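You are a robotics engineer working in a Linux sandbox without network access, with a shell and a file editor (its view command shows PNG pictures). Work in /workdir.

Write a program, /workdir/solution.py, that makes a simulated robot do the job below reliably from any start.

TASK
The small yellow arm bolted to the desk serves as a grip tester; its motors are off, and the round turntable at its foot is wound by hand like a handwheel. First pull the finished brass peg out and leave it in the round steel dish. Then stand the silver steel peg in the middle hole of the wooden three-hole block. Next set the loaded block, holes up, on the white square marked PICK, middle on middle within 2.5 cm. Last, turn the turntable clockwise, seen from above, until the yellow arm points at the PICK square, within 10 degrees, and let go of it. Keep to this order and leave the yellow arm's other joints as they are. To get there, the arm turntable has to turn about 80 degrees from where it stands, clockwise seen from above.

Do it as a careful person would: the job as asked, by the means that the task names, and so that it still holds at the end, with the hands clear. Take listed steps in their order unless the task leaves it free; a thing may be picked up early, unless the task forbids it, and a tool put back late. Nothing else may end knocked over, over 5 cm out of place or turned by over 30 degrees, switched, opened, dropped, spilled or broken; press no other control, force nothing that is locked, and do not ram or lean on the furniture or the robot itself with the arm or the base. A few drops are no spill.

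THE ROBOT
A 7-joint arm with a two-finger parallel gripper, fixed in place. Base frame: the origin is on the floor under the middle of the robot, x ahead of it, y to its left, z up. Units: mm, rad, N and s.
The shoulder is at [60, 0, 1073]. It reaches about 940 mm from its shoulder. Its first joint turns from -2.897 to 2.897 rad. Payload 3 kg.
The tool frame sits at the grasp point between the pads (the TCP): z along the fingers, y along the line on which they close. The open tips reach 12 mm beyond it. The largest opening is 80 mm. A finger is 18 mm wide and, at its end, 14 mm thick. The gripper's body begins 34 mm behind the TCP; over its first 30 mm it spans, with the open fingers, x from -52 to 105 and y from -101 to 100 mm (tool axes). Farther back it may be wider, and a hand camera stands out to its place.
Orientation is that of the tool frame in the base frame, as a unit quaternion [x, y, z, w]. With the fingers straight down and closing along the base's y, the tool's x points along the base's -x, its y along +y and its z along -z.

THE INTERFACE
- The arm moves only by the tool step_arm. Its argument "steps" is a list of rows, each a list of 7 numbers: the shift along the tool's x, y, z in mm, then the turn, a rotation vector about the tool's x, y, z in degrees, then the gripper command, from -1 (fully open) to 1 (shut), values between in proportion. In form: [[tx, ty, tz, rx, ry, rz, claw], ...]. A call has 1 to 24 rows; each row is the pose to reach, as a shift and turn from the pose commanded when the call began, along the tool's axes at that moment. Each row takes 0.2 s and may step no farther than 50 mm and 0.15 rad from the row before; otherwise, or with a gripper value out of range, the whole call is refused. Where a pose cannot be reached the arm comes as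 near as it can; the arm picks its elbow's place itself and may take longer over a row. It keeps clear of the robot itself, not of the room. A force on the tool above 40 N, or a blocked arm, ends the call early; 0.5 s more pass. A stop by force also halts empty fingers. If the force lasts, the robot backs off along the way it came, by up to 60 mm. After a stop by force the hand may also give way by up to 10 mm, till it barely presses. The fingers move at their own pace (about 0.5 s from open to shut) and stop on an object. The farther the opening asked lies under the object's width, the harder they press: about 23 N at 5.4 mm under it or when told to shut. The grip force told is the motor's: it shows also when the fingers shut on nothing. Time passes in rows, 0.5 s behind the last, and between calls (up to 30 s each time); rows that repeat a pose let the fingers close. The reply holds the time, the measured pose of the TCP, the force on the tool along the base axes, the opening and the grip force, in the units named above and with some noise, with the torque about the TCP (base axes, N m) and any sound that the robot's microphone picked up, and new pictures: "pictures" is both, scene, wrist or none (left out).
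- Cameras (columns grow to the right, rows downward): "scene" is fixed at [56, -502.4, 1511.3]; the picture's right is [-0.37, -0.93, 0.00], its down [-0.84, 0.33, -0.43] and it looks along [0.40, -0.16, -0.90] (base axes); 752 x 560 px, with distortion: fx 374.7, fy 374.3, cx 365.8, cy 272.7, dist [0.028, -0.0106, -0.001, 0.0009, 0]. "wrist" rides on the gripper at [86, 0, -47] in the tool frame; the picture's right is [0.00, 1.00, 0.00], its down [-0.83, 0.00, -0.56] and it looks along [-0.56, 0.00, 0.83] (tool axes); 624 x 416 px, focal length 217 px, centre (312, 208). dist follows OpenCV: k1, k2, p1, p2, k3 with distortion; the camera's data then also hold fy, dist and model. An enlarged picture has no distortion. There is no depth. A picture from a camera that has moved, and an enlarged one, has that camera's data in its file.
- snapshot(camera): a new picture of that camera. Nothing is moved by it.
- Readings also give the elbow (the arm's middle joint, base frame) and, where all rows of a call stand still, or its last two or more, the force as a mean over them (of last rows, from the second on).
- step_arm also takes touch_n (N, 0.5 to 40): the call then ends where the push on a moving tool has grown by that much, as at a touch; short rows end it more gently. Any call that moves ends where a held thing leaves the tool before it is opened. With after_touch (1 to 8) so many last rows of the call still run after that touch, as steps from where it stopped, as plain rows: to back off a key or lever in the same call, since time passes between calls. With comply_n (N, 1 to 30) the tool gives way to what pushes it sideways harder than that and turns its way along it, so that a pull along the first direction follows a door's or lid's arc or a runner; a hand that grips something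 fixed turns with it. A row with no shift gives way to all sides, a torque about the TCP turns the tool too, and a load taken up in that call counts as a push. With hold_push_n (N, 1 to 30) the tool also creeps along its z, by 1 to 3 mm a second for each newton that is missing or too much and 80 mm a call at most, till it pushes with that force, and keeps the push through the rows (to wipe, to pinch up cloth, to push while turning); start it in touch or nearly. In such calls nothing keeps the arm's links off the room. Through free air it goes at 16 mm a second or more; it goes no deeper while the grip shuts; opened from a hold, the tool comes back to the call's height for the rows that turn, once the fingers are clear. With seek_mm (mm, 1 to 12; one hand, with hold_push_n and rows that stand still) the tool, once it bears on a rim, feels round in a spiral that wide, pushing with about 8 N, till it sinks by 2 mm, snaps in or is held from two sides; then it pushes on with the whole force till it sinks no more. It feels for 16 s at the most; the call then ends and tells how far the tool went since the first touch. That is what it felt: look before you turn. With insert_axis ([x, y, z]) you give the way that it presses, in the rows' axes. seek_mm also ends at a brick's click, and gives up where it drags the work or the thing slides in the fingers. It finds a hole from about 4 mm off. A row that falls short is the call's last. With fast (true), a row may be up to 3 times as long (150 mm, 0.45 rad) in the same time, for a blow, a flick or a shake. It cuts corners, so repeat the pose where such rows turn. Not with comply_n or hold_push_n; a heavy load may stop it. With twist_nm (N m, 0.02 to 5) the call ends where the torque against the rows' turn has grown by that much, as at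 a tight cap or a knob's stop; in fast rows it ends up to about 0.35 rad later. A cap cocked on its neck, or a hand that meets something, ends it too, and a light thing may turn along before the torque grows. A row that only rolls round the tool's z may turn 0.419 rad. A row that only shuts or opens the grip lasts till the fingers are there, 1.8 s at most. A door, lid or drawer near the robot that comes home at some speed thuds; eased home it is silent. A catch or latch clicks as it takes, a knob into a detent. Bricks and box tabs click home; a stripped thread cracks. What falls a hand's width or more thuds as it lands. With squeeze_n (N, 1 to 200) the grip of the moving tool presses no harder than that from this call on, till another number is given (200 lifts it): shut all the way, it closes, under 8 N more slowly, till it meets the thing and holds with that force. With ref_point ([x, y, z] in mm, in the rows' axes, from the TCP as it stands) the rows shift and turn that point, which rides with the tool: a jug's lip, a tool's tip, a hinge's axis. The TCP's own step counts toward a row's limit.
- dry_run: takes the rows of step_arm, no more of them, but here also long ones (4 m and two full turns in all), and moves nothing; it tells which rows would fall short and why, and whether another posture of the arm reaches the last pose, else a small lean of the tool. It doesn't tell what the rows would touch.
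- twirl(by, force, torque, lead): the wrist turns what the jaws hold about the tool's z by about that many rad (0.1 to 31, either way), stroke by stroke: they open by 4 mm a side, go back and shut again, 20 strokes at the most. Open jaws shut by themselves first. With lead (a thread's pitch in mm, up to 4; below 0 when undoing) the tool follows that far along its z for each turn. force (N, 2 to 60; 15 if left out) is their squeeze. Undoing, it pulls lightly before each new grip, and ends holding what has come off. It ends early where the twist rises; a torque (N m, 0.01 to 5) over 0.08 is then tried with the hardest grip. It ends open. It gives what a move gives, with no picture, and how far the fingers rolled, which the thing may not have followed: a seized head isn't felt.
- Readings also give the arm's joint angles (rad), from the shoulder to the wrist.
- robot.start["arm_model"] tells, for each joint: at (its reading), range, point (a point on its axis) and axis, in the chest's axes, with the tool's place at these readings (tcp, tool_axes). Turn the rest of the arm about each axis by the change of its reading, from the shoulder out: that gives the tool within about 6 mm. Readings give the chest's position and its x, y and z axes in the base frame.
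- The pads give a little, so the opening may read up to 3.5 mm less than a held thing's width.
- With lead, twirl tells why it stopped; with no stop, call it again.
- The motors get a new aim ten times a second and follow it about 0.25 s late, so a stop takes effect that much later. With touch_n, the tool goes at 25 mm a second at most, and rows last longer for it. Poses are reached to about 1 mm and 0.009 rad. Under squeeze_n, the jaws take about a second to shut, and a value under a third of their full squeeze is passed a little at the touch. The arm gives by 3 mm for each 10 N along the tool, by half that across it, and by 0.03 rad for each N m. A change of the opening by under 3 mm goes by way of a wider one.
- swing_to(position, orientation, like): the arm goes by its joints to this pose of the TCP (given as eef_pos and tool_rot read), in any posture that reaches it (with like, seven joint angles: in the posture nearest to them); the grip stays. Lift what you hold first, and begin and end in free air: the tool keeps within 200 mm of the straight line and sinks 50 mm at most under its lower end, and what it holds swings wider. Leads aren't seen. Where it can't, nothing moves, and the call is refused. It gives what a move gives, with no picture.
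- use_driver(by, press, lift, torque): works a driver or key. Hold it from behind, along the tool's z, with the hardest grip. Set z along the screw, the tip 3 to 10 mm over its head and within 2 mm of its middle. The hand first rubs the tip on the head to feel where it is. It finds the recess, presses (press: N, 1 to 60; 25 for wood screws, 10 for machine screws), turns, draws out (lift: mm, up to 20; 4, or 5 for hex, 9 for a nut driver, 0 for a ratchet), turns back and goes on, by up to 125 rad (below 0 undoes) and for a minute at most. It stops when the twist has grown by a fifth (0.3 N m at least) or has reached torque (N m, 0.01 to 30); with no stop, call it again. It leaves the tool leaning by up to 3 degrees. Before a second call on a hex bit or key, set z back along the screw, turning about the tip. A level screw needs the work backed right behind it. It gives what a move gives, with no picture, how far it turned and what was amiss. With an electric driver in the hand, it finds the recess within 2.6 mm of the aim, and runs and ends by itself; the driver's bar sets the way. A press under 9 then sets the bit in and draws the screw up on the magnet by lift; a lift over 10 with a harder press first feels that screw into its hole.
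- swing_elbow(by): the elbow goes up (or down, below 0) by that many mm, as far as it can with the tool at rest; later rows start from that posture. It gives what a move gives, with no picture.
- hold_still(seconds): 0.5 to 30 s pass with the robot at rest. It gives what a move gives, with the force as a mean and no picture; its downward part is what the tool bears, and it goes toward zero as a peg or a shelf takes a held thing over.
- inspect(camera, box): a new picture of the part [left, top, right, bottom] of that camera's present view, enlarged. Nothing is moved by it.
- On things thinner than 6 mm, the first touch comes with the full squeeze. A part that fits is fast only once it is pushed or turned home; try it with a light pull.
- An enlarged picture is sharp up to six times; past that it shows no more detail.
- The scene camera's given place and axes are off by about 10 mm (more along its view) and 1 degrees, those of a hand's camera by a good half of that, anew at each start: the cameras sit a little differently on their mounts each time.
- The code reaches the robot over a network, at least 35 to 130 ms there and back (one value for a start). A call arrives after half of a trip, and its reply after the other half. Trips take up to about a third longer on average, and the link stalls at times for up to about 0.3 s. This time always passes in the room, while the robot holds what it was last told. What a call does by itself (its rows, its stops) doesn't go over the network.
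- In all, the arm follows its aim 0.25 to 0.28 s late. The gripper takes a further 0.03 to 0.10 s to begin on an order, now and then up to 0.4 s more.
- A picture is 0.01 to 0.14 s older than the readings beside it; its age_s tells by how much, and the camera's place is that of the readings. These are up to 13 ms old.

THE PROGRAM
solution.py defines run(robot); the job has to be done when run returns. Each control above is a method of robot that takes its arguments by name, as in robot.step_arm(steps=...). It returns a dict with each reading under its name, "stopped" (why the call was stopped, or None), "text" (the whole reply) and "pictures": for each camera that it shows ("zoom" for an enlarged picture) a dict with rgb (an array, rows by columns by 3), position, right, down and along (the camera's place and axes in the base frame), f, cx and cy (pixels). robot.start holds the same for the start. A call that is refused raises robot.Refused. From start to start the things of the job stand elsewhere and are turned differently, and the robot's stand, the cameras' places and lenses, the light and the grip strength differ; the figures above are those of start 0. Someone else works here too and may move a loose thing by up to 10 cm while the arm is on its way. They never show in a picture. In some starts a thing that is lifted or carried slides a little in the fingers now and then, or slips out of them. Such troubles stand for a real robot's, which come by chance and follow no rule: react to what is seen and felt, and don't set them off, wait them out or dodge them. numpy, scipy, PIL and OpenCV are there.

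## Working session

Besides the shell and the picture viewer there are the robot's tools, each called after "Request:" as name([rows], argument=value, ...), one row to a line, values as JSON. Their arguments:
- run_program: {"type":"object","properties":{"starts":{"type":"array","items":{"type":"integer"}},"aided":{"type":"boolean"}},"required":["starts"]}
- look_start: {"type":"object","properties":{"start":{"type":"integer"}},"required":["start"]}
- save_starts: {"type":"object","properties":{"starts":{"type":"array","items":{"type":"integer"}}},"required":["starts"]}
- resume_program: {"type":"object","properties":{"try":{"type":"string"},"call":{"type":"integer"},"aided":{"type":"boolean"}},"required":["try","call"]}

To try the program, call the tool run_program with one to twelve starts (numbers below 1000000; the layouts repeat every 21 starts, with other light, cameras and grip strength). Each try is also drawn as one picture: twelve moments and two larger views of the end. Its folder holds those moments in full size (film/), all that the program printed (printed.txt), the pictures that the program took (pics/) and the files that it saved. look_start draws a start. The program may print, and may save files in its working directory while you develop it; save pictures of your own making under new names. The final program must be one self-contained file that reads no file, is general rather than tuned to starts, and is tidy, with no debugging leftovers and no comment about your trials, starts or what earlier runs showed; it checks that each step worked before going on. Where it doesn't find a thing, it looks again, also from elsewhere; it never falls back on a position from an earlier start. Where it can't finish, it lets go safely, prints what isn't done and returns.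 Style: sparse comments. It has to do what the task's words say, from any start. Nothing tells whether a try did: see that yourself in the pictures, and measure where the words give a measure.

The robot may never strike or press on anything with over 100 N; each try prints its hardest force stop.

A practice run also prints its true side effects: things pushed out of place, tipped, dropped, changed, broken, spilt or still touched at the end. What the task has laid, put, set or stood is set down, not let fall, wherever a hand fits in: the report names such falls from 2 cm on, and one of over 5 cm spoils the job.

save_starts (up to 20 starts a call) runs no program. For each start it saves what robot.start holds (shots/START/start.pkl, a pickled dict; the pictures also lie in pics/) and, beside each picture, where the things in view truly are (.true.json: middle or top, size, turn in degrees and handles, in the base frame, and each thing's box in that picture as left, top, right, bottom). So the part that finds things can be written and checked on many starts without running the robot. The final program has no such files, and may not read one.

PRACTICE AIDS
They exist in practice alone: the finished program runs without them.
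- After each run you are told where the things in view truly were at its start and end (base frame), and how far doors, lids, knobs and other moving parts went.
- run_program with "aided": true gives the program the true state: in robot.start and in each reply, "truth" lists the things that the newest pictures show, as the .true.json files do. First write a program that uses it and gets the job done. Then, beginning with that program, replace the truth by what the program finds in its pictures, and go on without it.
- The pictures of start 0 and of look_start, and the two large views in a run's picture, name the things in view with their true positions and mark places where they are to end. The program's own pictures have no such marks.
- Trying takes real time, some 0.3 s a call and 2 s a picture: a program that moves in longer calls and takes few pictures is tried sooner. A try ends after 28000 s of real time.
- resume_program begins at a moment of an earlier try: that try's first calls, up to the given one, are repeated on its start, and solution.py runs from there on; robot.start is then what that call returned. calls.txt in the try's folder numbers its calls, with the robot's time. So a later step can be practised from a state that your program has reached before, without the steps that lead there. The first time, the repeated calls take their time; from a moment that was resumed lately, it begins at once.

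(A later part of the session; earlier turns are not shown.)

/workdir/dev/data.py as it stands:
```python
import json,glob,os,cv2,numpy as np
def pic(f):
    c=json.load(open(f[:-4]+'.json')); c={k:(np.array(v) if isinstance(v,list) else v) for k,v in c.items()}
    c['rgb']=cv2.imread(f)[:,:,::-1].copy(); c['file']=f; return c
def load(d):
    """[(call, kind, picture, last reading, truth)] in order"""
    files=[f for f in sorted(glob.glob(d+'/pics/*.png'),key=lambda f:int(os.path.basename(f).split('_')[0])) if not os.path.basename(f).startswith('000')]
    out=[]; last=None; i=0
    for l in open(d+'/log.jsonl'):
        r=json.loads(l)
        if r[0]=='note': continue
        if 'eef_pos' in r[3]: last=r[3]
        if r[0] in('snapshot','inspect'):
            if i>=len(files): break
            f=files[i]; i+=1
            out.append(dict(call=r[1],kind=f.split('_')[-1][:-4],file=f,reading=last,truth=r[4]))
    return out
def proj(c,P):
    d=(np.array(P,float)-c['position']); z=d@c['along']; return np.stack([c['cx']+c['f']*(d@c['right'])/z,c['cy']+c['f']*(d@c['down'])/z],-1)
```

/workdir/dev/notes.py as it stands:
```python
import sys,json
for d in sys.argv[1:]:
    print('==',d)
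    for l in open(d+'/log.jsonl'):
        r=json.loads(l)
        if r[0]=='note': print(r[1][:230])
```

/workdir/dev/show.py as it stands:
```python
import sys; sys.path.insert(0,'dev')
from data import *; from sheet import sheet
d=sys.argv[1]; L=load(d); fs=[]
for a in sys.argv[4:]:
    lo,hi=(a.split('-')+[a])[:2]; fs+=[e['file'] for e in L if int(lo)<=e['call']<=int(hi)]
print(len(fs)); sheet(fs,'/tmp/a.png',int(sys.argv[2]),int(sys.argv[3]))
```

Request:
run_program(starts=[21,34,37,23,24,27], aided=true)

```text
start 21: the program ran to its end; ended at 551 s after 401 calls; force stops 0; side effects: none; picture: runs/013_start21/film.png
truly, at the start (base frame, mm): brass peg middle [173.0, -763.0, 796.0], turned 180.0 degrees; steel parts dish middle [312.0, -752.0, 777.0], turned 18.0 degrees; steel peg middle [260.0, -540.0, 790.0], turned 180.0 degrees; peg hole b top [123.0, -763.0, 766.0], turned 180.0 degrees; peg block middle [123.0, -763.0, 773.0], turned 180.0 degrees; pick sticker top [30.0, -670.0, 760.0], turned 180.0 degrees; arm turntable middle [30.0, -900.0, 852.0], turned to 80.0 degrees (shut 0.0, open 90.0); test cube middle [-70.0, -555.0, 772.0], turned 171.0 degrees; emergency stop knob middle [280.0, -640.0, 836.0], slid to 0.0 (shut 0.0, open 7.0); upper arm link middle [-20.0, -891.0, 948.0], turned to 35.0 degrees (shut 0.0, open 85.0); left gripper jaw middle [-178.0, -836.0, 924.0], slid to 0.0 (shut 0.0, open 21.0); forearm link middle [-129.0, -872.0, 998.0], turned to 55.0 degrees (shut 0.0, open 120.0); arm wrist link middle [-183.0, -862.0, 963.0], turned to 90.0 degrees (shut 0.0, open 90.0)
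truly, at the end (base frame, mm): brass peg middle [308.0, -755.0, 778.0], turned -29.0 degrees; steel parts dish middle [312.0, -752.0, 777.0], turned 18.0 degrees; steel peg middle [189.0, -676.0, 767.0], turned -174.0 degrees; peg hole b top [123.0, -763.0, 766.0], turned 180.0 degrees; peg block middle [123.0, -763.0, 773.0], turned 180.0 degrees; pick sticker top [30.0, -670.0, 760.0], turned 180.0 degrees; arm turntable middle [30.0, -900.0, 852.0], turned to 80.0 degrees (shut 0.0, open 90.0); forearm link middle [-129.0, -872.0, 998.0], turned to 55.0 degrees (shut 0.0, open 120.0); arm wrist link middle [-183.0, -862.0, 963.0], turned to 90.0 degrees (shut 0.0, open 90.0); left gripper jaw middle [-178.0, -836.0, 924.0], slid to 0.0 (shut 0.0, open 21.0); upper arm link middle [-20.0, -891.0, 948.0], turned to 35.0 degrees (shut 0.0, open 85.0); test cube middle [-142.0, -563.0, 772.0], turned -175.0 degrees; test cube middle [-70.0, -555.0, 772.0], turned 171.0 degrees; test cube middle [-214.0, -555.0, 772.0], turned -161.0 degrees
truly, parts that move: arm turntable turns from 0 (shut) to 90 (open) degrees: 80 at the start, 80 to 80 on the way, 80 at the end; emergency stop knob slides from 0 (shut) to 7 (open) mm: 0 at the start, 0 to 0 on the way, 0 at the end; upper arm link turns from 0 (shut) to 85 (open) degrees: 35 at the start, 35 to 35 on the way, 35 at the end; left gripper jaw slides from 0 (shut) to 21 (open) mm: 0 at the start, 0 to 0 on the way, 0 at the end; forearm link turns from 0 (shut) to 120 (open) degrees: 55 at the start, 55 to 55 on the way, 55 at the end; arm wrist link turns from 0 (shut) to 90 (open) degrees: 90 at the start, 90 to 90 on the way, 90 at the end; bench scale tare button slides from 0 (shut) to 2 (open) mm: -0 at the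 start, -0 to -0 on the way, -0 at the end; right gripper jaw slides from 0 (shut) to 21 (open) mm: 0 at the start, 0 to 0 on the way, 0 at the end

Traceback (most recent call last):
  File "solution.py", line 1493, in run
    try: _run(SPY)
         ~~~~^^^^^
  File "solution.py", line 1390, in run
    job.do()
    ~~~~~~^^
  File "solution.py", line 1380, in do
    step()
    ~~~~^^
  File "solution.py", line 1445, in f
    try: return old(self,*a,**k)
                ~~~^^^^^^^^^^^^^
  File "solution.py", line 1242, in move_steel
    if self.examine("steel").model is LYING["steel"]:
       ~~~~~~~~~~~~^^^^^^^^^
  File "solution.py", line 1023, in examine
    self.travel(pose)
    ~~~~~~~~~~~^^^^^^
  File "solution.py", line 821, in travel
    self.arm.go(*way, goal, step=30 if self.holding else 45)
    ~~~~~~~~~~~^^^^^^^^^^^^^^^^^^^^^^^^^^^^^^^^^^^^^^^^^^^^^
  File "solution.py", line 208, in go
    if not self.step(chain([self.aim, *poses], step, turn_step)):
           ~~~~~~~~~^^^^^^^^^^^^^^^^^^^^^^^^^^^^^^^^^^^^^^^^^^^^
  File "solution.py", line 200, in step
    self.read(self.robot.step_arm(steps=self.rows(part), **options))
              ~~~~~~~~~~~~~~~~~~~^^^^^^^^^^^^^^^^^^^^^^^^^^^^^^^^^^
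  File "solution.py", line 1424, in f
    if s.n>LIMIT: raise RuntimeError('dev call limit')
                  ^^^^^^^^^^^^^^^^^^^^^^^^^^^^^^^^^^^^
RuntimeError: dev call limit
Traceback (most recent call last):
  File "solution.py", line 1493, in run
    try: _run(SPY)
         ~~~~^^^^^
  File "solution.py", line 1390, in run
    job.do()
    ~~~~~~^^
  File "solution.py", line 1380, in do
    step()
    ~~~~^^
  File "solution.py", line 1445, in f
    try: return old(self,*a,**k)
                ~~~^^^^^^^^^^^^^
  File "solution.py", line 1242, in move_steel
    if self.examine("steel").model is LYING["steel"]:
       ~~~~~~~~~~~~^^^^^^^^^
  File "solution.py", line 1023, in examine
    self.travel(pose)
    ~~~~~~~~~~~^^^^^^
  File "solution.py", line 821, in travel
    self.arm.go(*way, goal, step=30 if self.holding else 45)
    ~~~~~~~~~~~^^^^^^^^^^^^^^^^^^^^^^^^^^^^^^^^^^^^^^^^^^^^^
  File "solution.py", line 208, in go
    if not self.step(chain([self.aim, *poses], step, turn_step)):
           ~~~~~~~~~^^^^^^^^^^^^^^^^^^^^^^^^^^^^^^^^^^^^^^^^^^^^
  File "solution.py", line 200, in step
    self.read(self.robot.step_arm(steps=self.rows(part), **options))
              ~~~~~~~~~~~~~~~~~~~^^^^^^^^^^^^^^^^^^^^^^^^^^^^^^^^^^
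  File "solution.py", line 1424, in f
    if s.n>LIMIT: raise RuntimeError('dev call limit')
                  ^^^^^^^^^^^^^^^^^^^^^^^^^^^^^^^^^^^^
RuntimeError: dev call limit

start 34: the program ran to its end; ended at 384 s after 285 calls; force stops 0; side effects: none; picture: runs/013_start34/film.png
truly, at the start (base frame, mm): brass peg middle [85.0, -408.0, 796.0], turned -180.0 degrees; steel parts dish middle [333.0, -745.0, 777.0], turned -70.0 degrees; steel peg middle [310.0, -540.0, 790.0], turned -180.0 degrees; peg hole b top [35.0, -408.0, 766.0], turned -180.0 degrees; peg block middle [35.0, -408.0, 773.0], turned -180.0 degrees; pick sticker top [80.0, -670.0, 760.0], turned -180.0 degrees; arm turntable middle [80.0, -900.0, 852.0], turned to 80.0 degrees (shut 0.0, open 90.0); emergency stop knob middle [330.0, -640.0, 836.0], slid to 0.0 (shut 0.0, open 7.0)
truly, at the end (base frame, mm): brass peg middle [338.0, -740.0, 778.0], turned 105.0 degrees; steel parts dish middle [333.0, -745.0, 777.0], turned -70.0 degrees; steel peg middle [80.0, -669.0, 796.0], turned -180.0 degrees; peg hole b top [81.0, -669.0, 766.0], turned -179.0 degrees; peg block middle [81.0, -669.0, 773.0], turned -179.0 degrees; pick sticker top [80.0, -670.0, 760.0], turned -180.0 degrees; arm turntable middle [80.0, -900.0, 852.0], turned to 1.2 degrees (shut 0.0, open 90.0); forearm link middle [77.0, -738.0, 997.0], turned to 55.3 degrees (shut 0.0, open 120.0); arm wrist link middle [76.0, -684.0, 962.0], turned to 90.0 degrees (shut 0.0, open 90.0); right gripper jaw middle [49.0, -685.0, 922.0], slid to 0.0 (shut 0.0, open 21.0); upper arm link middle [79.0, -849.0, 948.0], turned to 35.2 degrees (shut 0.0, open 85.0); left gripper jaw middle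 [102.0, -684.0, 922.0], slid to 0.0 (shut 0.0, open 21.0); test cube middle [-92.0, -563.0, 772.0], turned -175.0 degrees; test cube middle [-20.0, -536.0, 772.0], turned -172.0 degrees; test cube middle [-164.0, -555.0, 772.0], turned -161.0 degrees; test cube middle [-236.0, -563.0, 772.0], turned -147.0 degrees
truly, parts that move: arm turntable turns from 0 (shut) to 90 (open) degrees: 80 at the start, 1.2 to 80 on the way, 1.2 at the end; emergency stop knob slides from 0 (shut) to 7 (open) mm: 0 at the start, 0 to 0 on the way, 0 at the end; forearm link turns from 0 (shut) to 120 (open) degrees: 55 at the start, 55 to 55.3 on the way, 55.3 at the end; upper arm link turns from 0 (shut) to 85 (open) degrees: 35 at the start, 35 to 35.2 on the way, 35.2 at the end; left gripper jaw slides from 0 (shut) to 21 (open) mm: 0 at the start, 0 to 0 on the way, 0 at the end; arm wrist link turns from 0 (shut) to 90 (open) degrees: 90 at the start, 90 to 90 on the way, 90 at the end; bench scale tare button slides from 0 (shut) to 2 (open) mm: -0 at the start, -0 to -0 on the way, -0 at the end; right gripper jaw slides from 0 (shut) to 21 (open) mm: 0 at the start, 0 to 0 on the way, 0 at the end
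Looking again: the block has left the fingers.
Looking again: a move was stopped: stopped in row 9: the arm was blocked (forearm on something outside); the commanded pose is now the measured one.
Done.

start 37: the program ran to its end; ended at 294 s after 221 calls; force stops 0; side effects: none; picture: runs/013_start37/film.png
truly, at the start (base frame, mm): brass peg middle [317.0, -380.0, 796.0], turned -135.0 degrees; steel parts dish middle [714.0, -407.0, 777.0], turned -29.0 degrees; steel peg middle [601.0, -233.0, 790.0], turned -135.0 degrees; peg hole b top [282.0, -416.0, 766.0], turned -135.0 degrees; peg block middle [282.0, -416.0, 773.0], turned -135.0 degrees; pick sticker top [530.0, -488.0, 760.0], turned -135.0 degrees; arm turntable middle [693.0, -650.0, 852.0], turned to 80.0 degrees (shut 0.0, open 90.0); emergency stop knob middle [686.0, -290.0, 836.0], slid to 0.0 (shut 0.0, open 7.0)
truly, at the end (base frame, mm): brass peg middle [717.0, -402.0, 778.0], turned 150.0 degrees; steel parts dish middle [714.0, -407.0, 777.0], turned -29.0 degrees; steel peg middle [531.0, -488.0, 796.0], turned -135.0 degrees; peg hole b top [531.0, -488.0, 766.0], turned -134.0 degrees; peg block middle [531.0, -488.0, 773.0], turned -134.0 degrees; pick sticker top [530.0, -488.0, 760.0], turned -135.0 degrees; arm turntable middle [693.0, -650.0, 852.0], turned to 1.2 degrees (shut 0.0, open 90.0); forearm link middle [576.0, -538.0, 997.0], turned to 55.3 degrees (shut 0.0, open 120.0); arm wrist link middle [537.0, -501.0, 962.0], turned to 90.0 degrees (shut 0.0, open 90.0); right gripper jaw middle [519.0, -520.0, 922.0], slid to 0.0 (shut 0.0, open 21.0); left gripper jaw middle [556.0, -482.0, 922.0], slid to 0.0 (shut 0.0, open 21.0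); upper arm link middle [656.0, -615.0, 948.0], turned to 35.2 degrees (shut 0.0, open 85.0); test cube middle [333.0, -534.0, 772.0], turned -130.0 degrees; test cube middle [376.0, -478.0, 772.0], turned -143.0 degrees; test cube middle [277.0, -579.0, 772.0], turned -116.0 degrees; test cube middle [231.0, -636.0, 772.0], turned -102.0 degrees
truly, parts that move: arm turntable turns from 0 (shut) to 90 (open) degrees: 80 at the start, 1.2 to 80 on the way, 1.2 at the end; emergency stop knob slides from 0 (shut) to 7 (open) mm: 0 at the start, 0 to 0 on the way, 0 at the end; forearm link turns from 0 (shut) to 120 (open) degrees: 55 at the start, 55 to 55.3 on the way, 55.3 at the end; upper arm link turns from 0 (shut) to 85 (open) degrees: 35 at the start, 35 to 35.2 on the way, 35.2 at the end; left gripper jaw slides from 0 (shut) to 21 (open) mm: 0 at the start, 0 to 0 on the way, 0 at the end; arm wrist link turns from 0 (shut) to 90 (open) degrees: 90 at the start, 90 to 90 on the way, 90 at the end; bench scale tare button slides from 0 (shut) to 2 (open) mm: -0 at the start, -0 to -0 on the way, -0 at the end; right gripper jaw slides from 0 (shut) to 21 (open) mm: 0 at the start, 0 to 0 on the way, 0 at the end
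Looking again: a move was stopped: stopped in row 7: the held thing left the tool; the commanded pose is now the measured one.
Done.

start 23: the program ran to its end; ended at 226 s after 180 calls; force stops 0; side effects: none; picture: runs/013_start23/film.png
truly, at the start (base frame, mm): brass peg middle [524.0, 193.0, 796.0], turned -90.0 degrees; steel parts dish middle [728.0, 256.0, 777.0], turned 161.0 degrees; steel peg middle [540.0, 310.0, 790.0], turned -90.0 degrees; peg hole b top [524.0, 143.0, 766.0], turned -90.0 degrees; peg block middle [524.0, 143.0, 773.0], turned -90.0 degrees; pick sticker top [670.0, 80.0, 760.0], turned -90.0 degrees; arm turntable middle [900.0, 80.0, 852.0], turned to 80.0 degrees (shut 0.0, open 90.0); emergency stop knob middle [640.0, 330.0, 836.0], slid to 0.0 (shut 0.0, open 7.0)
truly, at the end (base frame, mm): brass peg middle [724.0, 263.0, 778.0], turned -135.0 degrees; steel parts dish middle [728.0, 256.0, 777.0], turned 161.0 degrees; steel peg middle [670.0, 81.0, 796.0], turned -90.0 degrees; peg hole b top [670.0, 81.0, 766.0], turned -90.0 degrees; peg block middle [670.0, 81.0, 773.0], turned -90.0 degrees; pick sticker top [670.0, 80.0, 760.0], turned -90.0 degrees; arm turntable middle [900.0, 80.0, 852.0], turned to 1.8 degrees (shut 0.0, open 90.0); forearm link middle [738.0, 75.0, 997.0], turned to 55.3 degrees (shut 0.0, open 120.0); arm wrist link middle [684.0, 73.0, 962.0], turned to 90.0 degrees (shut 0.0, open 90.0); right gripper jaw middle [685.0, 47.0, 922.0], slid to 0.0 (shut 0.0, open 21.0); upper arm link middle [849.0, 78.0, 948.0], turned to 35.2 degrees (shut 0.0, open 85.0); left gripper jaw middle [683.0, 100.0, 922.0], slid to 0.0 (shut 0.0, open 21.0); test cube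 middle [563.0, -92.0, 772.0], turned -85.0 degrees; test cube middle [555.0, -20.0, 772.0], turned -99.0 degrees; test cube middle [555.0, -164.0, 772.0], turned -71.0 degrees; test cube middle [563.0, -236.0, 772.0], turned -57.0 degrees
truly, parts that move: arm turntable turns from 0 (shut) to 90 (open) degrees: 80 at the start, 1.8 to 80 on the way, 1.8 at the end; emergency stop knob slides from 0 (shut) to 7 (open) mm: 0 at the start, 0 to 0 on the way, 0 at the end; forearm link turns from 0 (shut) to 120 (open) degrees: 55 at the start, 55 to 55.3 on the way, 55.3 at the end; upper arm link turns from 0 (shut) to 85 (open) degrees: 35 at the start, 35 to 35.2 on the way, 35.2 at the end; left gripper jaw slides from 0 (shut) to 21 (open) mm: 0 at the start, 0 to 0 on the way, 0 at the end; arm wrist link turns from 0 (shut) to 90 (open) degrees: 90 at the start, 90 to 90 on the way, 90 at the end; bench scale tare button slides from 0 (shut) to 2 (open) mm: -0 at the start, -0 to -0 on the way, -0 at the end; right gripper jaw slides from 0 (shut) to 21 (open) mm: 0 at the start, 0 to 0 on the way, 0 at the end
Done.

start 24: the program ran to its end; ended at 211 s after 171 calls; force stops 0; side effects: none; picture: runs/013_start24/film.png
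truly, at the start (base frame, mm): brass peg middle [521.0, 149.0, 796.0], turned -90.0 degrees; steel parts dish middle [741.0, 302.0, 777.0], turned 10.0 degrees; steel peg middle [540.0, 310.0, 790.0], turned -90.0 degrees; peg hole b top [521.0, 99.0, 766.0], turned -90.0 degrees; peg block middle [521.0, 99.0, 773.0], turned -90.0 degrees; pick sticker top [670.0, 80.0, 760.0], turned -90.0 degrees; arm turntable middle [900.0, 80.0, 852.0], turned to 80.0 degrees (shut 0.0, open 90.0); emergency stop knob middle [640.0, 330.0, 836.0], slid to 0.0 (shut 0.0, open 7.0); test cube middle [555.0, -20.0, 772.0], turned -99.0 degrees
truly, at the end (base frame, mm): brass peg middle [739.0, 309.0, 778.0], turned -150.0 degrees; steel parts dish middle [741.0, 302.0, 777.0], turned 10.0 degrees; steel peg middle [670.0, 79.0, 796.0], turned -90.0 degrees; peg hole b top [670.0, 79.0, 766.0], turned -90.0 degrees; peg block middle [670.0, 79.0, 773.0], turned -90.0 degrees; pick sticker top [670.0, 80.0, 760.0], turned -90.0 degrees; arm turntable middle [900.0, 80.0, 852.0], turned to 0.8 degrees (shut 0.0, open 90.0); forearm link middle [738.0, 78.0, 997.0], turned to 55.3 degrees (shut 0.0, open 120.0); arm wrist link middle [684.0, 77.0, 962.0], turned to 90.0 degrees (shut 0.0, open 90.0); right gripper jaw middle [685.0, 50.0, 922.0], slid to 0.0 (shut 0.0, open 21.0); upper arm link middle [849.0, 79.0, 948.0], turned to 35.2 degrees (shut 0.0, open 85.0); left gripper jaw middle [684.0, 104.0, 922.0], slid to 0.0 (shut 0.0, open 21.0); test cube middle [563.0, -92.0, 772.0], turned -85.0 degrees; test cube middle [555.0, -20.0, 772.0], turned -99.0 degrees; test cube middle [555.0, -164.0, 772.0], turned -71.0 degrees; test cube middle [563.0, -236.0, 772.0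], turned -57.0 degrees
truly, parts that move: arm turntable turns from 0 (shut) to 90 (open) degrees: 80 at the start, 0.8 to 80 on the way, 0.8 at the end; emergency stop knob slides from 0 (shut) to 7 (open) mm: 0 at the start, 0 to 0 on the way, 0 at the end; forearm link turns from 0 (shut) to 120 (open) degrees: 55 at the start, 55 to 55.3 on the way, 55.3 at the end; upper arm link turns from 0 (shut) to 85 (open) degrees: 35 at the start, 35 to 35.2 on the way, 35.2 at the end; left gripper jaw slides from 0 (shut) to 21 (open) mm: 0 at the start, 0 to 0 on the way, 0 at the end; arm wrist link turns from 0 (shut) to 90 (open) degrees: 90 at the start, 90 to 90 on the way, 90 at the end; bench scale tare button slides from 0 (shut) to 2 (open) mm: -0 at the start, -0 to -0 on the way, -0 at the end; right gripper jaw slides from 0 (shut) to 21 (open) mm: 0 at the start, 0 to 0 on the way, 0 at the end
Done.

start 27: the program ran to its end; ended at 213 s after 174 calls; force stops 0; side effects: none; picture: runs/013_start27/film.png
truly, at the start (base frame, mm): brass peg middle [449.0, 382.0, 796.0], turned -90.0 degrees; steel parts dish middle [758.0, 375.0, 777.0], turned -90.0 degrees; steel peg middle [540.0, 360.0, 790.0], turned -90.0 degrees; peg hole b top [449.0, 332.0, 766.0], turned -90.0 degrees; peg block middle [449.0, 332.0, 773.0], turned -90.0 degrees; pick sticker top [670.0, 130.0, 760.0], turned -90.0 degrees; arm turntable middle [900.0, 130.0, 852.0], turned to 80.0 degrees (shut 0.0, open 90.0); emergency stop knob middle [640.0, 380.0, 836.0], slid to 0.0 (shut 0.0, open 7.0); test cube middle [555.0, 30.0, 772.0], turned -99.0 degrees
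truly, at the end (base frame, mm): brass peg middle [756.0, 382.0, 778.0], turned -165.0 degrees; steel parts dish middle [758.0, 375.0, 777.0], turned -90.0 degrees; steel peg middle [670.0, 130.0, 796.0], turned -91.0 degrees; peg hole b top [670.0, 131.0, 766.0], turned -90.0 degrees; peg block middle [670.0, 131.0, 773.0], turned -90.0 degrees; pick sticker top [670.0, 130.0, 760.0], turned -90.0 degrees; arm turntable middle [900.0, 130.0, 852.0], turned to 2.7 degrees (shut 0.0, open 90.0); forearm link middle [738.0, 122.0, 997.0], turned to 55.3 degrees (shut 0.0, open 120.0); arm wrist link middle [684.0, 120.0, 962.0], turned to 90.0 degrees (shut 0.0, open 90.0); right gripper jaw middle [686.0, 93.0, 922.0], slid to 0.0 (shut 0.0, open 21.0); upper arm link middle [849.0, 127.0, 948.0], turned to 35.2 degrees (shut 0.0, open 85.0); left gripper jaw middle [683.0, 147.0, 922.0], slid to 0.0 (shut 0.0, open 21.0); test cube middle [555.0, 30.0, 772.0], turned -99.0 degrees; test cube middle [563.0, -42.0, 772.0], turned -85.0 degrees; test cube middle [555.0, -114.0, 772.0], turned -71.0 degrees; test cube middle [563.0, -186.0, 772.0], turned -57.0 degrees
truly, parts that move: arm turntable turns from 0 (shut) to 90 (open) degrees: 80 at the start, 2.7 to 80 on the way, 2.7 at the end; emergency stop knob slides from 0 (shut) to 7 (open) mm: 0 at the start, 0 to 0 on the way, 0 at the end; forearm link turns from 0 (shut) to 120 (open) degrees: 55 at the start, 55 to 55.3 on the way, 55.3 at the end; upper arm link turns from 0 (shut) to 85 (open) degrees: 35 at the start, 35 to 35.2 on the way, 35.2 at the end; left gripper jaw slides from 0 (shut) to 21 (open) mm: 0 at the start, 0 to 0 on the way, 0 at the end; arm wrist link turns from 0 (shut) to 90 (open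) degrees: 90 at the start, 90 to 90 on the way, 90 at the end; bench scale tare button slides from 0 (shut) to 2 (open) mm: -0 at the start, -0 to -0 on the way, -0 at the end; right gripper jaw slides from 0 (shut) to 21 (open) mm: 0 at the start, 0 to 0 on the way, 0 at the end
Done.
```

```bash
cd /workdir; python3 dev/notes.py runs/013_start21 | cut -c1-150 | grep -v '^\[[0-9]*\]      ' | sed -n 1,140p
```

```text
== runs/013_start21
[20]   heading agreement 0.25
[20] stock 7.1s clutter 2326 theta 82.83 80.0 pick [-0.2  0.4  0. ] mount [-1.2  3.1  8.1]
[32]   heading agreement 0.28
[32] stock 4.9s clutter 2360 theta 82.24 80.0 pick [-0.4  0.2  0. ] mount [0.1 3.1 5.6]
[32] >> move_brass
[37]   measure brass True  err [-0.2  0.3  0. ] yaw 3.9 sc 0.94 col 0.70 shown 1.00
[38]   choose 1.1s cost 0 of 16 [ 172.8 -762.7  816. ] head -86 tilt 36 32
[42]   measure brass True  err [-0.3  1.4  0. ] yaw 1.9 sc 0.98 col 0.95 shown 1.00
[46]   feel False [ -0.  -0. -34.] went [  1.5  -0.5 -35.6] z 814.4
[50]   in_hand 0.95 [-1.4  0.2  1.4] [ 0.1  0.  -0. ]
[50]   held [11.9 -0.  15.1] tilt 0.3 true [10.9  0.5 15.7] 0
[51]   choose 2.2s cost 21 of 26 [ 316.8 -737.4  809.6] head 60 tilt 10
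[55]   in_hand 0.93 [-0.9  0.3  0.9] [ 0.1 -0.  -0. ]
[55]   held [11.9 -0.  15.1] tilt 45.9 true [10.7  0.1 15.2] 46
[57]   measure dish True  err [-1.8 -0.3] yaw -0.0 sc 0.80 col 0.53 shown 0.52
[59]   feel True [ -0.   -0.  -20.2] went [ 0.2 -1.3 -9. ] z 810.8
[62]   choose 0.4s cost 21 of 8 [ 305.5 -759.1  904.3] head 60 tilt 8
[66]   measure brass True lying err [-0.4 -0.2  0. ] yaw -90.0 sc 0.99 col 0.95 shown 1.00
[66] >> move_steel
[71]   measure steel True  err [-0.6 -0.2  0. ] yaw 1.5 sc 0.96 col 0.98 shown 1.00
[72]   choose 0.8s cost 0 of 12 [ 259.4 -540.2  797. ] head -88 tilt 0 32
[77]   measure steel True  err [-0.   0.7  0. ] yaw 1.5 sc 0.91 col 0.99 shown 1.00
[81]   feel False [ -0.   -0.  -32.7] went [ -0.3   1.2 -31.7] z 798.0
[85]   in_hand 0.73 [-0.2  0.4  0.1] [ 0.3 -0.   0. ]
[85]   held [-1.1  0.   7.9] tilt 0.3 true [-2.1  0.1  8.1] 0
[86]   choose 8.8s cost 32 of 4 [ 121.6 -760.7  823.9] head -90 tilt 0
[87] STOPPED stopped in row 12: the held thing left the tool; the commanded pose is now the measured one [-0.1, 1.0, 0.3]
[87] !! move_steel Retry('a move was stopped: stopped in row 12: the held thing left the tool; the commanded pose is now the measured one')
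[87] >> free_hand
[89] >> survey
[100]   heading agreement 0.18
[100] stock 2.8s clutter 2365 theta 82.24 80.0 pick [-0.4  0.2  0. ] mount [0.1 3.1 5.6]
[100] >> move_steel
[105]   measure steel True lying err [-0.6  0.2  0. ] yaw -89.3 sc 0.98 col 1.00 shown 1.00
[105] >> stand_steel_up
[105] !! stand_steel_up Retry('no way to get there')
[105] >> free_hand
[107] >> survey
[121]   heading agreement 0.29
[121] stock 4.6s clutter 2471 theta 82.24 80.0 pick [-0.4  0.2  0. ] mount [0.1 3.1 5.6]
[121] >> move_steel
[126]   measure steel True lying err [-0.5 -0.1  0. ] yaw -89.4 sc 0.99 col 1.00 shown 1.00
[126] >> stand_steel_up
[126] !! stand_steel_up Retry('no way to get there')
[126] >> free_hand
[128] >> survey
[140]   heading agreement 0.30
[140] stock 3.1s clutter 2531 theta 82.24 80.0 pick [-0.4  0.2  0. ] mount [0.1 3.1 5.6]
[140] >> move_steel
[145]   measure steel True lying err [-0.6  0.1  0. ] yaw -89.3 sc 0.99 col 1.00 shown 1.00
[145] >> stand_steel_up
[145] !! stand_steel_up Retry('no way to get there')
[145] >> free_hand
[147] >> survey
[160]   heading agreement 0.27
[160] stock 3.7s clutter 2399 theta 82.24 80.0 pick [-0.4  0.2  0. ] mount [0.1 3.1 5.6]
[160] >> move_steel
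[165]   measure steel True lying err [-0.2  0.2  0. ] yaw -89.4 sc 0.98 col 1.00 shown 1.00
[165] >> stand_steel_up
[165] !! stand_steel_up Retry('no way to get there')
[165] >> free_hand
[167] >> survey
[180]   heading agreement 0.16
[180] stock 3.2s clutter 2348 theta 82.24 80.0 pick [-0.4  0.2  0. ] mount [0.1 3.1 5.6]
[180] >> move_steel
[185]   measure steel True lying err [-0.5 -0.1  0. ] yaw -89.4 sc 0.99 col 1.00 shown 1.00
[185] >> stand_steel_up
[185] !! stand_steel_up Retry('no way to get there')
[185] >> free_hand
[187] >> survey
[201]   heading agreement 0.28
[201] stock 3.6s clutter 2502 theta 82.24 80.0 pick [-0.4  0.2  0. ] mount [0.1 3.1 5.6]
[201] >> move_steel
[206]   measure steel True lying err [-0.5  0.2  0. ] yaw -89.4 sc 0.98 col 1.00 shown 1.00
[206] >> stand_steel_up
[206] !! stand_steel_up Retry('no way to get there')
[206] >> free_hand
[208] >> survey
[220]   heading agreement 0.29
[220] stock 3.3s clutter 2452 theta 82.24 80.0 pick [-0.4  0.2  0. ] mount [0.1 3.1 5.6]
[220] >> move_steel
[225]   measure steel True lying err [-0.5 -0.   0. ] yaw -89.4 sc 0.98 col 1.00 shown 1.00
[225] >> stand_steel_up
[225] !! stand_steel_up Retry('no way to get there')
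[225] >> free_hand
[227] >> survey
[240]   heading agreement 0.28
[240] stock 3.8s clutter 2383 theta 82.24 80.0 pick [-0.4  0.2  0. ] mount [0.1 3.1 5.6]
[240] >> move_steel
[245]   measure steel True lying err [-0.3 -0.   0. ] yaw -89.4 sc 0.98 col 1.00 shown 1.00
[245] >> stand_steel_up
[245] !! stand_steel_up Retry('no way to get there')
[245] >> free_hand
[247] >> survey
[260]   heading agreement 0.14
[260] stock 3.8s clutter 2354 theta 82.24 80.0 pick [-0.4  0.2  0. ] mount [0.1 3.1 5.6]
[260] >> move_steel
[265]   measure steel True lying err [-0.3  0.1  0. ] yaw -89.4 sc 0.98 col 1.00 shown 1.00
[265] >> stand_steel_up
[265] !! stand_steel_up Retry('no way to get there')
[265] >> free_hand
[267] >> survey
[281]   heading agreement 0.28
[281] stock 4.0s clutter 2554 theta 82.24 80.0 pick [-0.4  0.2  0. ] mount [0.1 3.1 5.6]
[281] >> move_steel
[286]   measure steel True lying err [-0.4 -0.2  0. ] yaw -89.4 sc 0.98 col 1.00 shown 1.00
[286] >> stand_steel_up
[286] !! stand_steel_up Retry('no way to get there')
[286] >> free_hand
[288] >> survey
[300]   heading agreement 0.29
[300] stock 4.0s clutter 2468 theta 82.24 80.0 pick [-0.4  0.2  0. ] mount [0.1 3.1 5.6]
[300] >> move_steel
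[305]   measure steel True lying err [-0.3 -0.   0. ] yaw -89.3 sc 0.98 col 1.00 shown 1.00
[305] >> stand_steel_up
[305] !! stand_steel_up Retry('no way to get there')
[305] >> free_hand
[307] >> survey
[320]   heading agreement 0.28
[320] stock 4.2s clutter 2395 theta 82.24 80.0 pick [-0.4  0.2  0. ] mount [0.1 3.1 5.6]
[320] >> move_steel
[325]   measure steel True lying err [-0.2  0.3  0. ] yaw -89.4 sc 0.98 col 1.00 shown 1.00
[325] >> stand_steel_up
[325] !! stand_steel_up Retry('no way to get there')
[325] >> free_hand
[327] >> survey
[340]   heading agreement 0.18
[340] stock 3.9s clutter 2373 theta 82.24 80.0 pick [-0.4  0.2  0. ] mount [0.1 3.1 5.6]
[340] >> move_steel
[345]   measure steel True lying err [-0.4 -0.   0. ] yaw -89.4 sc 1.00 col 1.00 shown 1.00
[345] >> stand_steel_up
[345] !! stand_steel_up Retry('no way to get there')
[345] >> free_hand
[347] >> survey
[361]   heading agreement 0.28
[361] stock 4.1s clutter 2469 theta 82.24 80.0 pick [-0.4  0.2  0. ] mount [0.1 3.1 5.6]
[361] >> move_steel
[366]   measure steel True lying err [-0.2  0.1  0. ] yaw -89.3 sc 0.97 col 1.00 shown 1.00
[366] >> stand_steel_up
```

```bash
cd /workdir; python3 dev/notes.py runs/013_start34 | cut -c1-170 | grep -v '^\[[0-9]*\]      '
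```

```text
== runs/013_start34
[19]   heading agreement 0.29
[19] stock 4.5s clutter 2104 theta 82.87 80.0 pick [-0.1  0.3  0. ] mount [5.2 5.8 1. ]
[31]   heading agreement 0.29
[31] stock 3.7s clutter 2230 theta 82.53 80.0 pick [0.1 0.2 0. ] mount [5.1 3.4 0.6]
[31] >> move_brass
[36]   measure brass True  err [0.6 0.1 0. ] yaw 4.1 sc 0.97 col 0.85 shown 1.00
[37]   choose 1.2s cost 0 of 24 [  85.6 -407.9  816. ] head -86 tilt 36 32
[41]   measure brass True  err [0.3 0.4 0. ] yaw 1.2 sc 0.99 col 0.96 shown 1.00
[45]   feel False [ -0.   -0.  -34.4] went [ -0.2   0.1 -34.9] z 815.5
[49]   in_hand 1.00 [-0.5  0.2  0.8] [0.7 0.  0. ]
[49]   held [11.7  0.  15.7] tilt 0.3 true [11.2 -0.4 16.4] 0
[50]   choose 2.3s cost 9 of 27 [ 315.  -746.4  798.8] head -165 tilt 28
[53]   in_hand 0.97 [-1.  -0.   0.5] [ 0.5 -0.   0. ]
[53]   held [11.7  0.  15.7] tilt 63.9 true [11.2  0.3 15.9] 64
[55]   measure dish True  err [0.9 0.7] yaw -0.0 sc 0.72 col 0.69 shown 0.44
[57]   feel True [ -0.   -0.  -20.1] went [ 0.4  0.1 -9.6] z 799.3
[60]   choose 0.6s cost 21 of 8 [ 341.7 -739.4  904.3] head -165 tilt 8
[64]   measure brass True lying err [-4.  -0.9  0. ] yaw -88.5 sc 0.75 col 0.82 shown 1.00
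[64] >> move_steel
[69]   measure steel True  err [0.2 0.1 0. ] yaw -1.1 sc 0.98 col 1.00 shown 1.00
[70]   choose 0.7s cost 0 of 12 [ 310.2 -539.9  797. ] head -91 tilt 0 32
[74]   measure steel True  err [0.5 0.7 0. ] yaw -0.3 sc 0.96 col 1.00 shown 1.00
[76]   feel False [ -0.   -0.  -34.5] went [ -0.4  -0.3 -34.7] z 796.8
[80]   in_hand 0.94 [-0.7  0.4 -0.1] [ 0.4  0.  -0. ]
[80]   held [0.1 0.  6.9] tilt 0.1 true [-0.6  0.2  7. ] 0
[81]   choose 0.9s cost 36 of 4 [  32.1 -409.9  822.9] head -90 tilt 0
[84]   in_hand 0.91 [-0.9  0.3  0.4] [ 0.2 -0.  -0. ]
[84]   held [0.1 0.  6.9] tilt 0.0 true [-0.7 -0.1  7.2] 0
[86]   measure block True  err [-0.1  0.3] yaw 0.9 sc 0.88 col 0.84 shown 0.84
[89]   in_hand 0.89 [-0.7  0.4  0.4] [0.3 0.  0. ]
[89]   held [0.1 0.  6.9] tilt 0.2 true [-1.  -0.2  7.1] 0
[89]   foot shift [-0.4  0.   0. ]
[89]   measure block True  err [0.  0.2] yaw 0.8 sc 0.87 col 0.65 shown 0.44
[94]   feel False [ -0.   -0.  -12.9] went [  0.5  -0.7 -12.4] z 814.4
[95]   feel True [ -0.   -0.  -17.5] went [ -0.1   0.3 -11.5] z 802.9
[102]   measure steel True  err [-0.2  0.2  0. ] yaw 0.9 sc 0.99 col 0.99 shown 1.00
[102] >> move_block
[107]   measure block True  err [-0.2  0.2] yaw 0.7 sc 0.91 col 0.52 shown 0.44
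[108]   choose 0.7s cost 22 of 30 [  78.8 -407.3  777. ] head 1 tilt 0 72
[112]   measure block True  err [-0.8 -0.2] yaw 0.5 sc 0.88 col 0.22 shown 0.44
[114]   feel False [ -0.   -0.  -26.1] went [  0.2   0.5 -27. ] z 776.1
[116] !! move_block Retry('the block has left the fingers')
[116] >> free_hand
[118] >> survey
[131]   heading agreement 0.18
[131] stock 6.0s clutter 2102 theta 82.53 80.0 pick [0.1 0.2 0. ] mount [5.1 3.4 0.6]
[131] >> move_block
[136]   measure block True  err [-0.4  0.5] yaw 0.3 sc 0.94 col 0.44 shown 0.44
[137]   choose 0.8s cost 22 of 30 [  80.6 -411.3  777. ] head 0 tilt 0 72
[141]   measure block True  err [-0.5  0.1] yaw 0.2 sc 0.95 col 0.41 shown 0.44
[143]   feel False [ -0.  -0. -26.] went [  0.8   0.1 -25.6] z 777.4
[147]   in_hand 0.50 [-0.5  0.4  0.4] [-0.1 -0.  -0. ]
[147]   held [44.3  0.   4.5] tilt 0.3 true [43.9  0.5  4.1] 0
[148]   choose 8.8s cost 0 of 21 [ 124.4 -669.7  777.4] head 0 tilt 0
[151]   in_hand 0.48 [-0.3  0.3  0.7] [ 0. -0. -0.]
[151]   held [44.3  0.   4.5] tilt 0.3 true [43.9 -0.1  4.8] 0
[154]   feel True [ -0.   -0.  -19.8] went [ 0.6  0.8 -8.9] z 778.3
[161]   measure block True  err [-0.4 -0.2] yaw 0.4 sc 0.91 col 0.39 shown 0.44
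[162]   measure steel True  err [-0.2  0.1  0. ] yaw 1.6 sc 0.97 col 1.00 shown 1.00
[162] >> wind
[164] STOPPED stopped in row 9: the arm was blocked (forearm on something outside); the commanded pose is now the measured one [-0.4, -0.7, 0.2]
[164] !! wind Retry('a move was stopped: stopped in row 9: the arm was blocked (forearm on something outside); the commanded pose is now the measured one')
[164] >> free_hand
[166] >> survey
[181]   heading agreement 0.32
[181] stock 3.0s clutter 2245 theta 83.03 80.0 pick [0.1 0.2 0. ] mount [5.1 3.4 0.6]
[181] >> wind
[184] MOVED steel peg [80.0, -669.0, 796.0] -> [80.0, -673.0, 796.0] 179.0 0
[184] MOVED peg block [81.0, -669.0, 773.0] -> [81.0, -673.0, 773.0] 180.0 0
[184]   feel True [ -6.6 -30.7 -13.7] went [ -5.6 -16.9   1. ] z 860.7
[186] >> survey
[198]   heading agreement 0.27
[198] stock 2.8s clutter 2158 theta 83.03 80.0 pick [0.1 0.2 0. ] mount [5.1 3.4 0.6]
[198] >> wind
[201] MOVED steel peg [80.0, -673.0, 796.0] -> [87.0, -695.0, 796.0] 180.0 0
[201] MOVED peg block [81.0, -673.0, 773.0] -> [88.0, -696.0, 773.0] -179.0 0
[201]   feel True [ -5.3 -32.4 -10.4] went [ -8.3 -32.   -0.1] z 856.3
[202] STOPPED stopped in row 4: the arm was blocked; the commanded pose is now the measured one [0.1, 0.0, 0.9]
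[203] >> survey
[217]   heading agreement 0.29
[217] stock 3.4s clutter 2233 theta 83.03 80.0 pick [0.1 0.2 0. ] mount [5.1 3.4 0.6]
[217] >> move_block
[222]   measure block True  err [-0.2  0.5] yaw 0.2 sc 0.93 col 0.37 shown 0.44
[223]   choose 0.8s cost 22 of 30 [ 131.8 -694.6  777. ] head 1 tilt 0 72
[227]   measure block True  err [-0.9  0. ] yaw 0.1 sc 0.93 col 0.45 shown 0.44
[230]   feel False [ -0.   -0.  -26.5] went [  0.2  -0.3 -26.8] z 776.7
[234]   in_hand 0.50 [-0.9  0.4  0.8] [-0.1  0.  -0. ]
[234]   held [43.9  0.   3.4] tilt 0.4 true [42.8  0.7  3.3] 0
[235]   choose 7.4s cost 0 of 21 [ 124.  -668.8  776.4] head 1 tilt 0
[238]   in_hand 0.48 [-0.7  0.5  0.4] [-0.1 -0.   0. ]
[238]   held [43.9  0.   3.4] tilt 0.3 true [43.   0.2  3.6] 1
[241]   feel True [ -0.   -0.  -20.3] went [  0.   -0.2 -10.2] z 776.5
[248]   measure block True  err [-0.1 -0.1] yaw 0.5 sc 0.91 col 0.41 shown 0.44
[249]   measure steel True  err [0.2 0.3 0. ] yaw 0.4 sc 0.97 col 1.00 shown 1.00
[249] >> wind
[252]   feel False [ -3.6 -32.  -10.2] went [ -4.1 -32.   -9.8] z 846.4
[271] >> survey
[285]   heading agreement 0.02
[285] stock 4.0s clutter 1740 theta 1.0 1.2 pick [0.1 0.2 0. ] mount [5.1 3.4 0.6]
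[285] END [ -42.9 -731.3 1088.4] 1.2
```

```bash
cd /workdir; python3 dev/notes.py runs/013_start37 | cut -c1-150 | grep -v '^\[[0-9]*\]      ' | grep -v 'measure.*True' | head -60; for s in 23 24 27; do python3 dev/notes.py runs/013_start$s | cut -c1-150 | grep -E 'agreement|stock|foot shift|feel True|False  err|GLANCE|MOVED|in_hand'; done
```

```text
== runs/013_start37
[19]   heading agreement 0.24
[19] stock 5.9s clutter 1815 theta 82.88 80.0 pick [-0.1  0.1  0. ] mount [-0.2 -3.1  0.3]
[31]   heading agreement 0.23
[31] stock 3.6s clutter 1967 theta 82.92 80.0 pick [0.2 0.2 0. ] mount [-0.4 -1.6 -1.8]
[31] >> move_brass
[37]   choose 1.3s cost 0 of 24 [ 316.4 -380.4  816. ] head -45 tilt 36 32
[45]   feel False [ -0.   -0.  -33.7] went [  1.3  -0.4 -33.2] z 816.5
[49]   in_hand 0.95 [-0.9 -0.3  0.7] [-0. -0. -0.]
[49]   held [12.7 -0.  16.1] tilt 0.4 true [11.4  0.1 16.4] 0
[50]   choose 1.9s cost 9 of 29 [ 704.8 -424.1  798.6] head -120 tilt 28
[53]   in_hand 0.97 [-1.7 -0.   1. ] [ 0. -0.  0.]
[53]   held [12.7 -0.  16.1] tilt 64.2 true [11.7 -0.2 17.1] 64
[57]   feel True [ -0.   -0.  -18.8] went [-0.5  0.1 -7.6] z 799.8
[64] >> move_steel
[70]   choose 0.7s cost 0 of 12 [ 601.  -233.1  797. ] head -45 tilt 0 32
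[76]   feel False [ -0.   -0.  -33.5] went [  0.1  -0.8 -33. ] z 797.5
[80]   in_hand 0.93 [-0.9 -0.2  0.3] [-0.  0.  0.]
[80]   held [0.6 0.  7.5] tilt 0.2 true [-0.2 -0.2  7.3] 0
[81]   choose 0.8s cost 34 of 3 [ 282.6 -416.3  823.5] head -44 tilt 0
[84]   in_hand 0.93 [-0.9 -0.   0.3] [-0.  0.  0.]
[84]   held [0.6 0.  7.5] tilt 0.4 true [-0.3  0.   7.8] 0
[89]   in_hand 0.89 [-0.8  0.   0.6] [0.1 0.  0. ]
[89]   held [0.6 0.  7.5] tilt 0.1 true [0.3 0.1 7.2] 0
[89]   foot shift [-0.3 -0.1 -0. ]
[94]   feel False [ -0.   -0.  -13.3] went [ -1.1  -0.3 -13.8] z 814.0
[95]   feel True [ -0.   -0.  -16.5] went [  0.6   0.5 -10.3] z 803.7
[102] >> move_block
[108]   choose 0.9s cost 22 of 30 [ 249.6 -447.1  777. ] head -135 tilt 0 72
[114]   feel False [ -0.   -0.  -25.2] went [ -0.2   0.8 -24.6] z 777.6
[118]   in_hand 0.53 [-0.4  0.5  0.4] [-0. -0.  0.]
[118]   held [43.2  0.   4.9] tilt 0.3 true [43.8 -0.1  4.2] 0
[119]   choose 7.3s cost 0 of 21 [ 499.7 -518.6  777.7] head -135 tilt 0
[120] STOPPED stopped in row 7: the held thing left the tool; the commanded pose is now the measured one [0.1, 0.4, 0.0]
[120] !! move_block Retry('a move was stopped: stopped in row 7: the held thing left the tool; the commanded pose is now the measured one')
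[120] >> free_hand
[122] >> survey
[136]   heading agreement 0.15
[136] stock 8.3s clutter 2106 theta 82.92 80.0 pick [0.2 0.2 0. ] mount [-0.4 -1.6 -1.8]
[136] >> move_block
[142]   choose 0.9s cost 26 of 30 [ 313.5 -382.3  777. ] head 46 tilt 0 72
[149]   feel False [ -0.   -0.  -26.3] went [  0.6   0.3 -25.8] z 777.5
[153]   in_hand 0.46 [-0.1  0.3  0.8] [0.1 0.  0. ]
[153]   held [52.  -0.   4.8] tilt 0.2 true [52.  -0.1  4.2] 0
[154]   choose 10.4s cost 0 of 20 [ 566.4 -450.5  777.6] head 46 tilt 0
[157]   in_hand 0.48 [-0.3 -0.1  0.8] [ 0. -0. -0.]
[157]   held [52.  -0.   4.8] tilt 0.4 true [51.8  0.1  4.7] 1
[160]   feel True [ -0.   -0.  -20.1] went [ -0.3  -0.4 -10.2] z 777.5
[168] >> wind
[171]   feel True [ 14.8 -27.9 -15.3] went [  5.9 -12.7   2.2] z 863.5
[173] >> survey
[187]   heading agreement 0.28
[187] stock 3.7s clutter 2130 theta 82.92 80.0 pick [0.2 0.2 0. ] mount [-0.4 -1.6 -1.8]
[187] >> wind
[190]   feel False [ 20.  -27.2 -10.5] went [ 19.6 -28.9 -11.6] z 844.9
[209] >> survey
[221]   heading agreement -0.07
[221] stock 4.0s clutter 2043 theta 1.0 1.2 pick [0.2 0.2 0. ] mount [-0.4 -1.6 -1.8]
[221] END [ 430.9 -583.2 1088.6] 1.2
[20]   heading agreement 0.25
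[20] stock 8.3s clutter 1991 theta 82.25 80.0 pick [0.1 0.1 0. ] mount [-5.4  4.2 12.7]
[32]   heading agreement 0.25
[32] stock 4.8s clutter 2223 theta 82.61 80.0 pick [-0. -0.  0.] mount [-3.6  4.4 11.5]
[49]   in_hand 0.99 [-1.1 -0.3  1.3] [-0. -0. -0.]
[53]   in_hand 0.92 [-1.5 -0.   1.5] [ 0.  0. -0.]
[57]   feel True [ -0.   -0.  -20.7] went [-0.8  0.1 -9.3] z 799.6
[82]   in_hand 0.87 [-2.4 -0.1  1. ] [-0.1  0.  -0. ]
[86]   in_hand 0.90 [-1.8 -0.2  0.5] [-0. -0.  0.]
[91]   in_hand 0.99 [-1.4 -0.5  0.7] [-0.  0.  0.]
[91]   foot shift [-0.9 -0.4 -0. ]
[96]   feel True [ -0.   -0.  -12.8] went [ 0.1  0.8 -4.2] z 821.8
[99]   in_hand 0.97 [ 0.  -0.   0.4] [-0.1 -0.   0. ]
[99]   foot shift [0.4 0.  0. ]
[105]   feel True [ -0.   -0.  -16.5] went [ -0.4   0.  -10.2] z 802.1
[128]   in_hand 0.43 [-0.2 -0.   1.1] [ 0.1 -0.  -0. ]
[132]   in_hand 0.42 [0.1 0.1 1. ] [ 0.1 -0.  -0. ]
[135]   feel True [ -0.   -0.  -19.5] went [-0.5  0.4 -9.3] z 777.4
[180]   heading agreement 0.01
[180] stock 4.0s clutter 2029 theta 1.0 1.8 pick [-0. -0.  0.] mount [-3.6  4.4 11.5]
[19]   heading agreement 0.15
[19] stock 5.2s clutter 2256 theta 82.31 80.0 pick [-0.2  0.   0. ] mount [-4.7 -1.7 -3.9]
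[31]   heading agreement 0.16
[31] stock 4.5s clutter 2267 theta 82.62 80.0 pick [-0.1 -0.1  0. ] mount [-3.3 -0.8 -6.8]
[49]   in_hand 0.98 [-1.3  0.   1.1] [-0.3 -0.  -0. ]
[53]   in_hand 0.92 [-1.8 -0.1  1.2] [-0.  0. -0.]
[57]   feel True [ -0.  -0. -20.] went [ 1.6  1.2 -8.8] z 800.8
[80]   in_hand 0.94 [-0.2 -0.2  0.4] [-0.1 -0.  -0. ]
[84]   in_hand 0.89 [-0.4 -0.1  0.6] [-0.1  0.   0. ]
[89]   in_hand 0.92 [-0.1 -0.4  0.7] [ 0. -0. -0.]
[89]   foot shift [ 0.5 -0.4 -0. ]
[94]   feel True [ -0.   -0.  -17.2] went [  0.3   0.4 -10.9] z 804.3
[119]   in_hand 0.44 [-0.8 -0.6  0.5] [-0.  0. -0.]
[123]   in_hand 0.42 [-0.5 -0.3  0.9] [-0. -0.  0.]
[126]   feel True [ -0.   -0.  -18.9] went [ 1.5 -0.5 -8.5] z 777.6
[171]   heading agreement 0.04
[171] stock 4.0s clutter 2284 theta 1.0 0.8 pick [-0.1 -0.1  0. ] mount [-3.3 -0.8 -6.8]
[20]   heading agreement 0.25
[20] stock 7.1s clutter 1997 theta 82.16 80.0 pick [ 0.1 -0.3  0. ] mount [ 2.7  2.4 15.4]
[32]   heading agreement 0.24
[32] stock 5.1s clutter 2141 theta 82.37 80.0 pick [-0.  -0.2  0. ] mount [ 0.5  0.8 13.2]
[50]   in_hand 0.92 [ 6.7  0.2 12.2] [ 0.  0. -0.]
[54]   in_hand 1.00 [-0.7 -0.1  0. ] [0. 0. 0.]
[58]   feel True [ -0.   -0.  -21.2] went [ -1.2  -0.6 -11.2] z 805.7
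[83]   in_hand 0.80 [-0.7 -0.2 -0.5] [-0.1 -0.  -0. ]
[87]   in_hand 0.86 [-1.5 -0.1 -0. ] [-0.1 -0.  -0. ]
[92]   in_hand 0.87 [-2.1 -0.   1.1] [ 0.1  0.  -0. ]
[92]   foot shift [-1.  -0.2  0. ]
[98]   feel True [ -0.   -0.  -17.1] went [ -0.1  -1.  -11.1] z 803.2
[123]   in_hand 0.44 [1.4 0.2 0.9] [-0.1 -0.   0. ]
[127]   in_hand 0.39 [-0.9  0.1  0.9] [ 0.1  0.  -0. ]
[130]   feel True [ -0.   -0.  -19.8] went [-0.4  0.1 -9.2] z 777.9
[174]   heading agreement 0.02
[174] stock 3.5s clutter 2066 theta 1.0 2.7 pick [-0.  -0.2  0. ] mount [ 0.5  0.8 13.2]
```

```bash
cd /workdir; python3 dev/show.py runs/013_start21 2 624 103-105
```

```text
2
```

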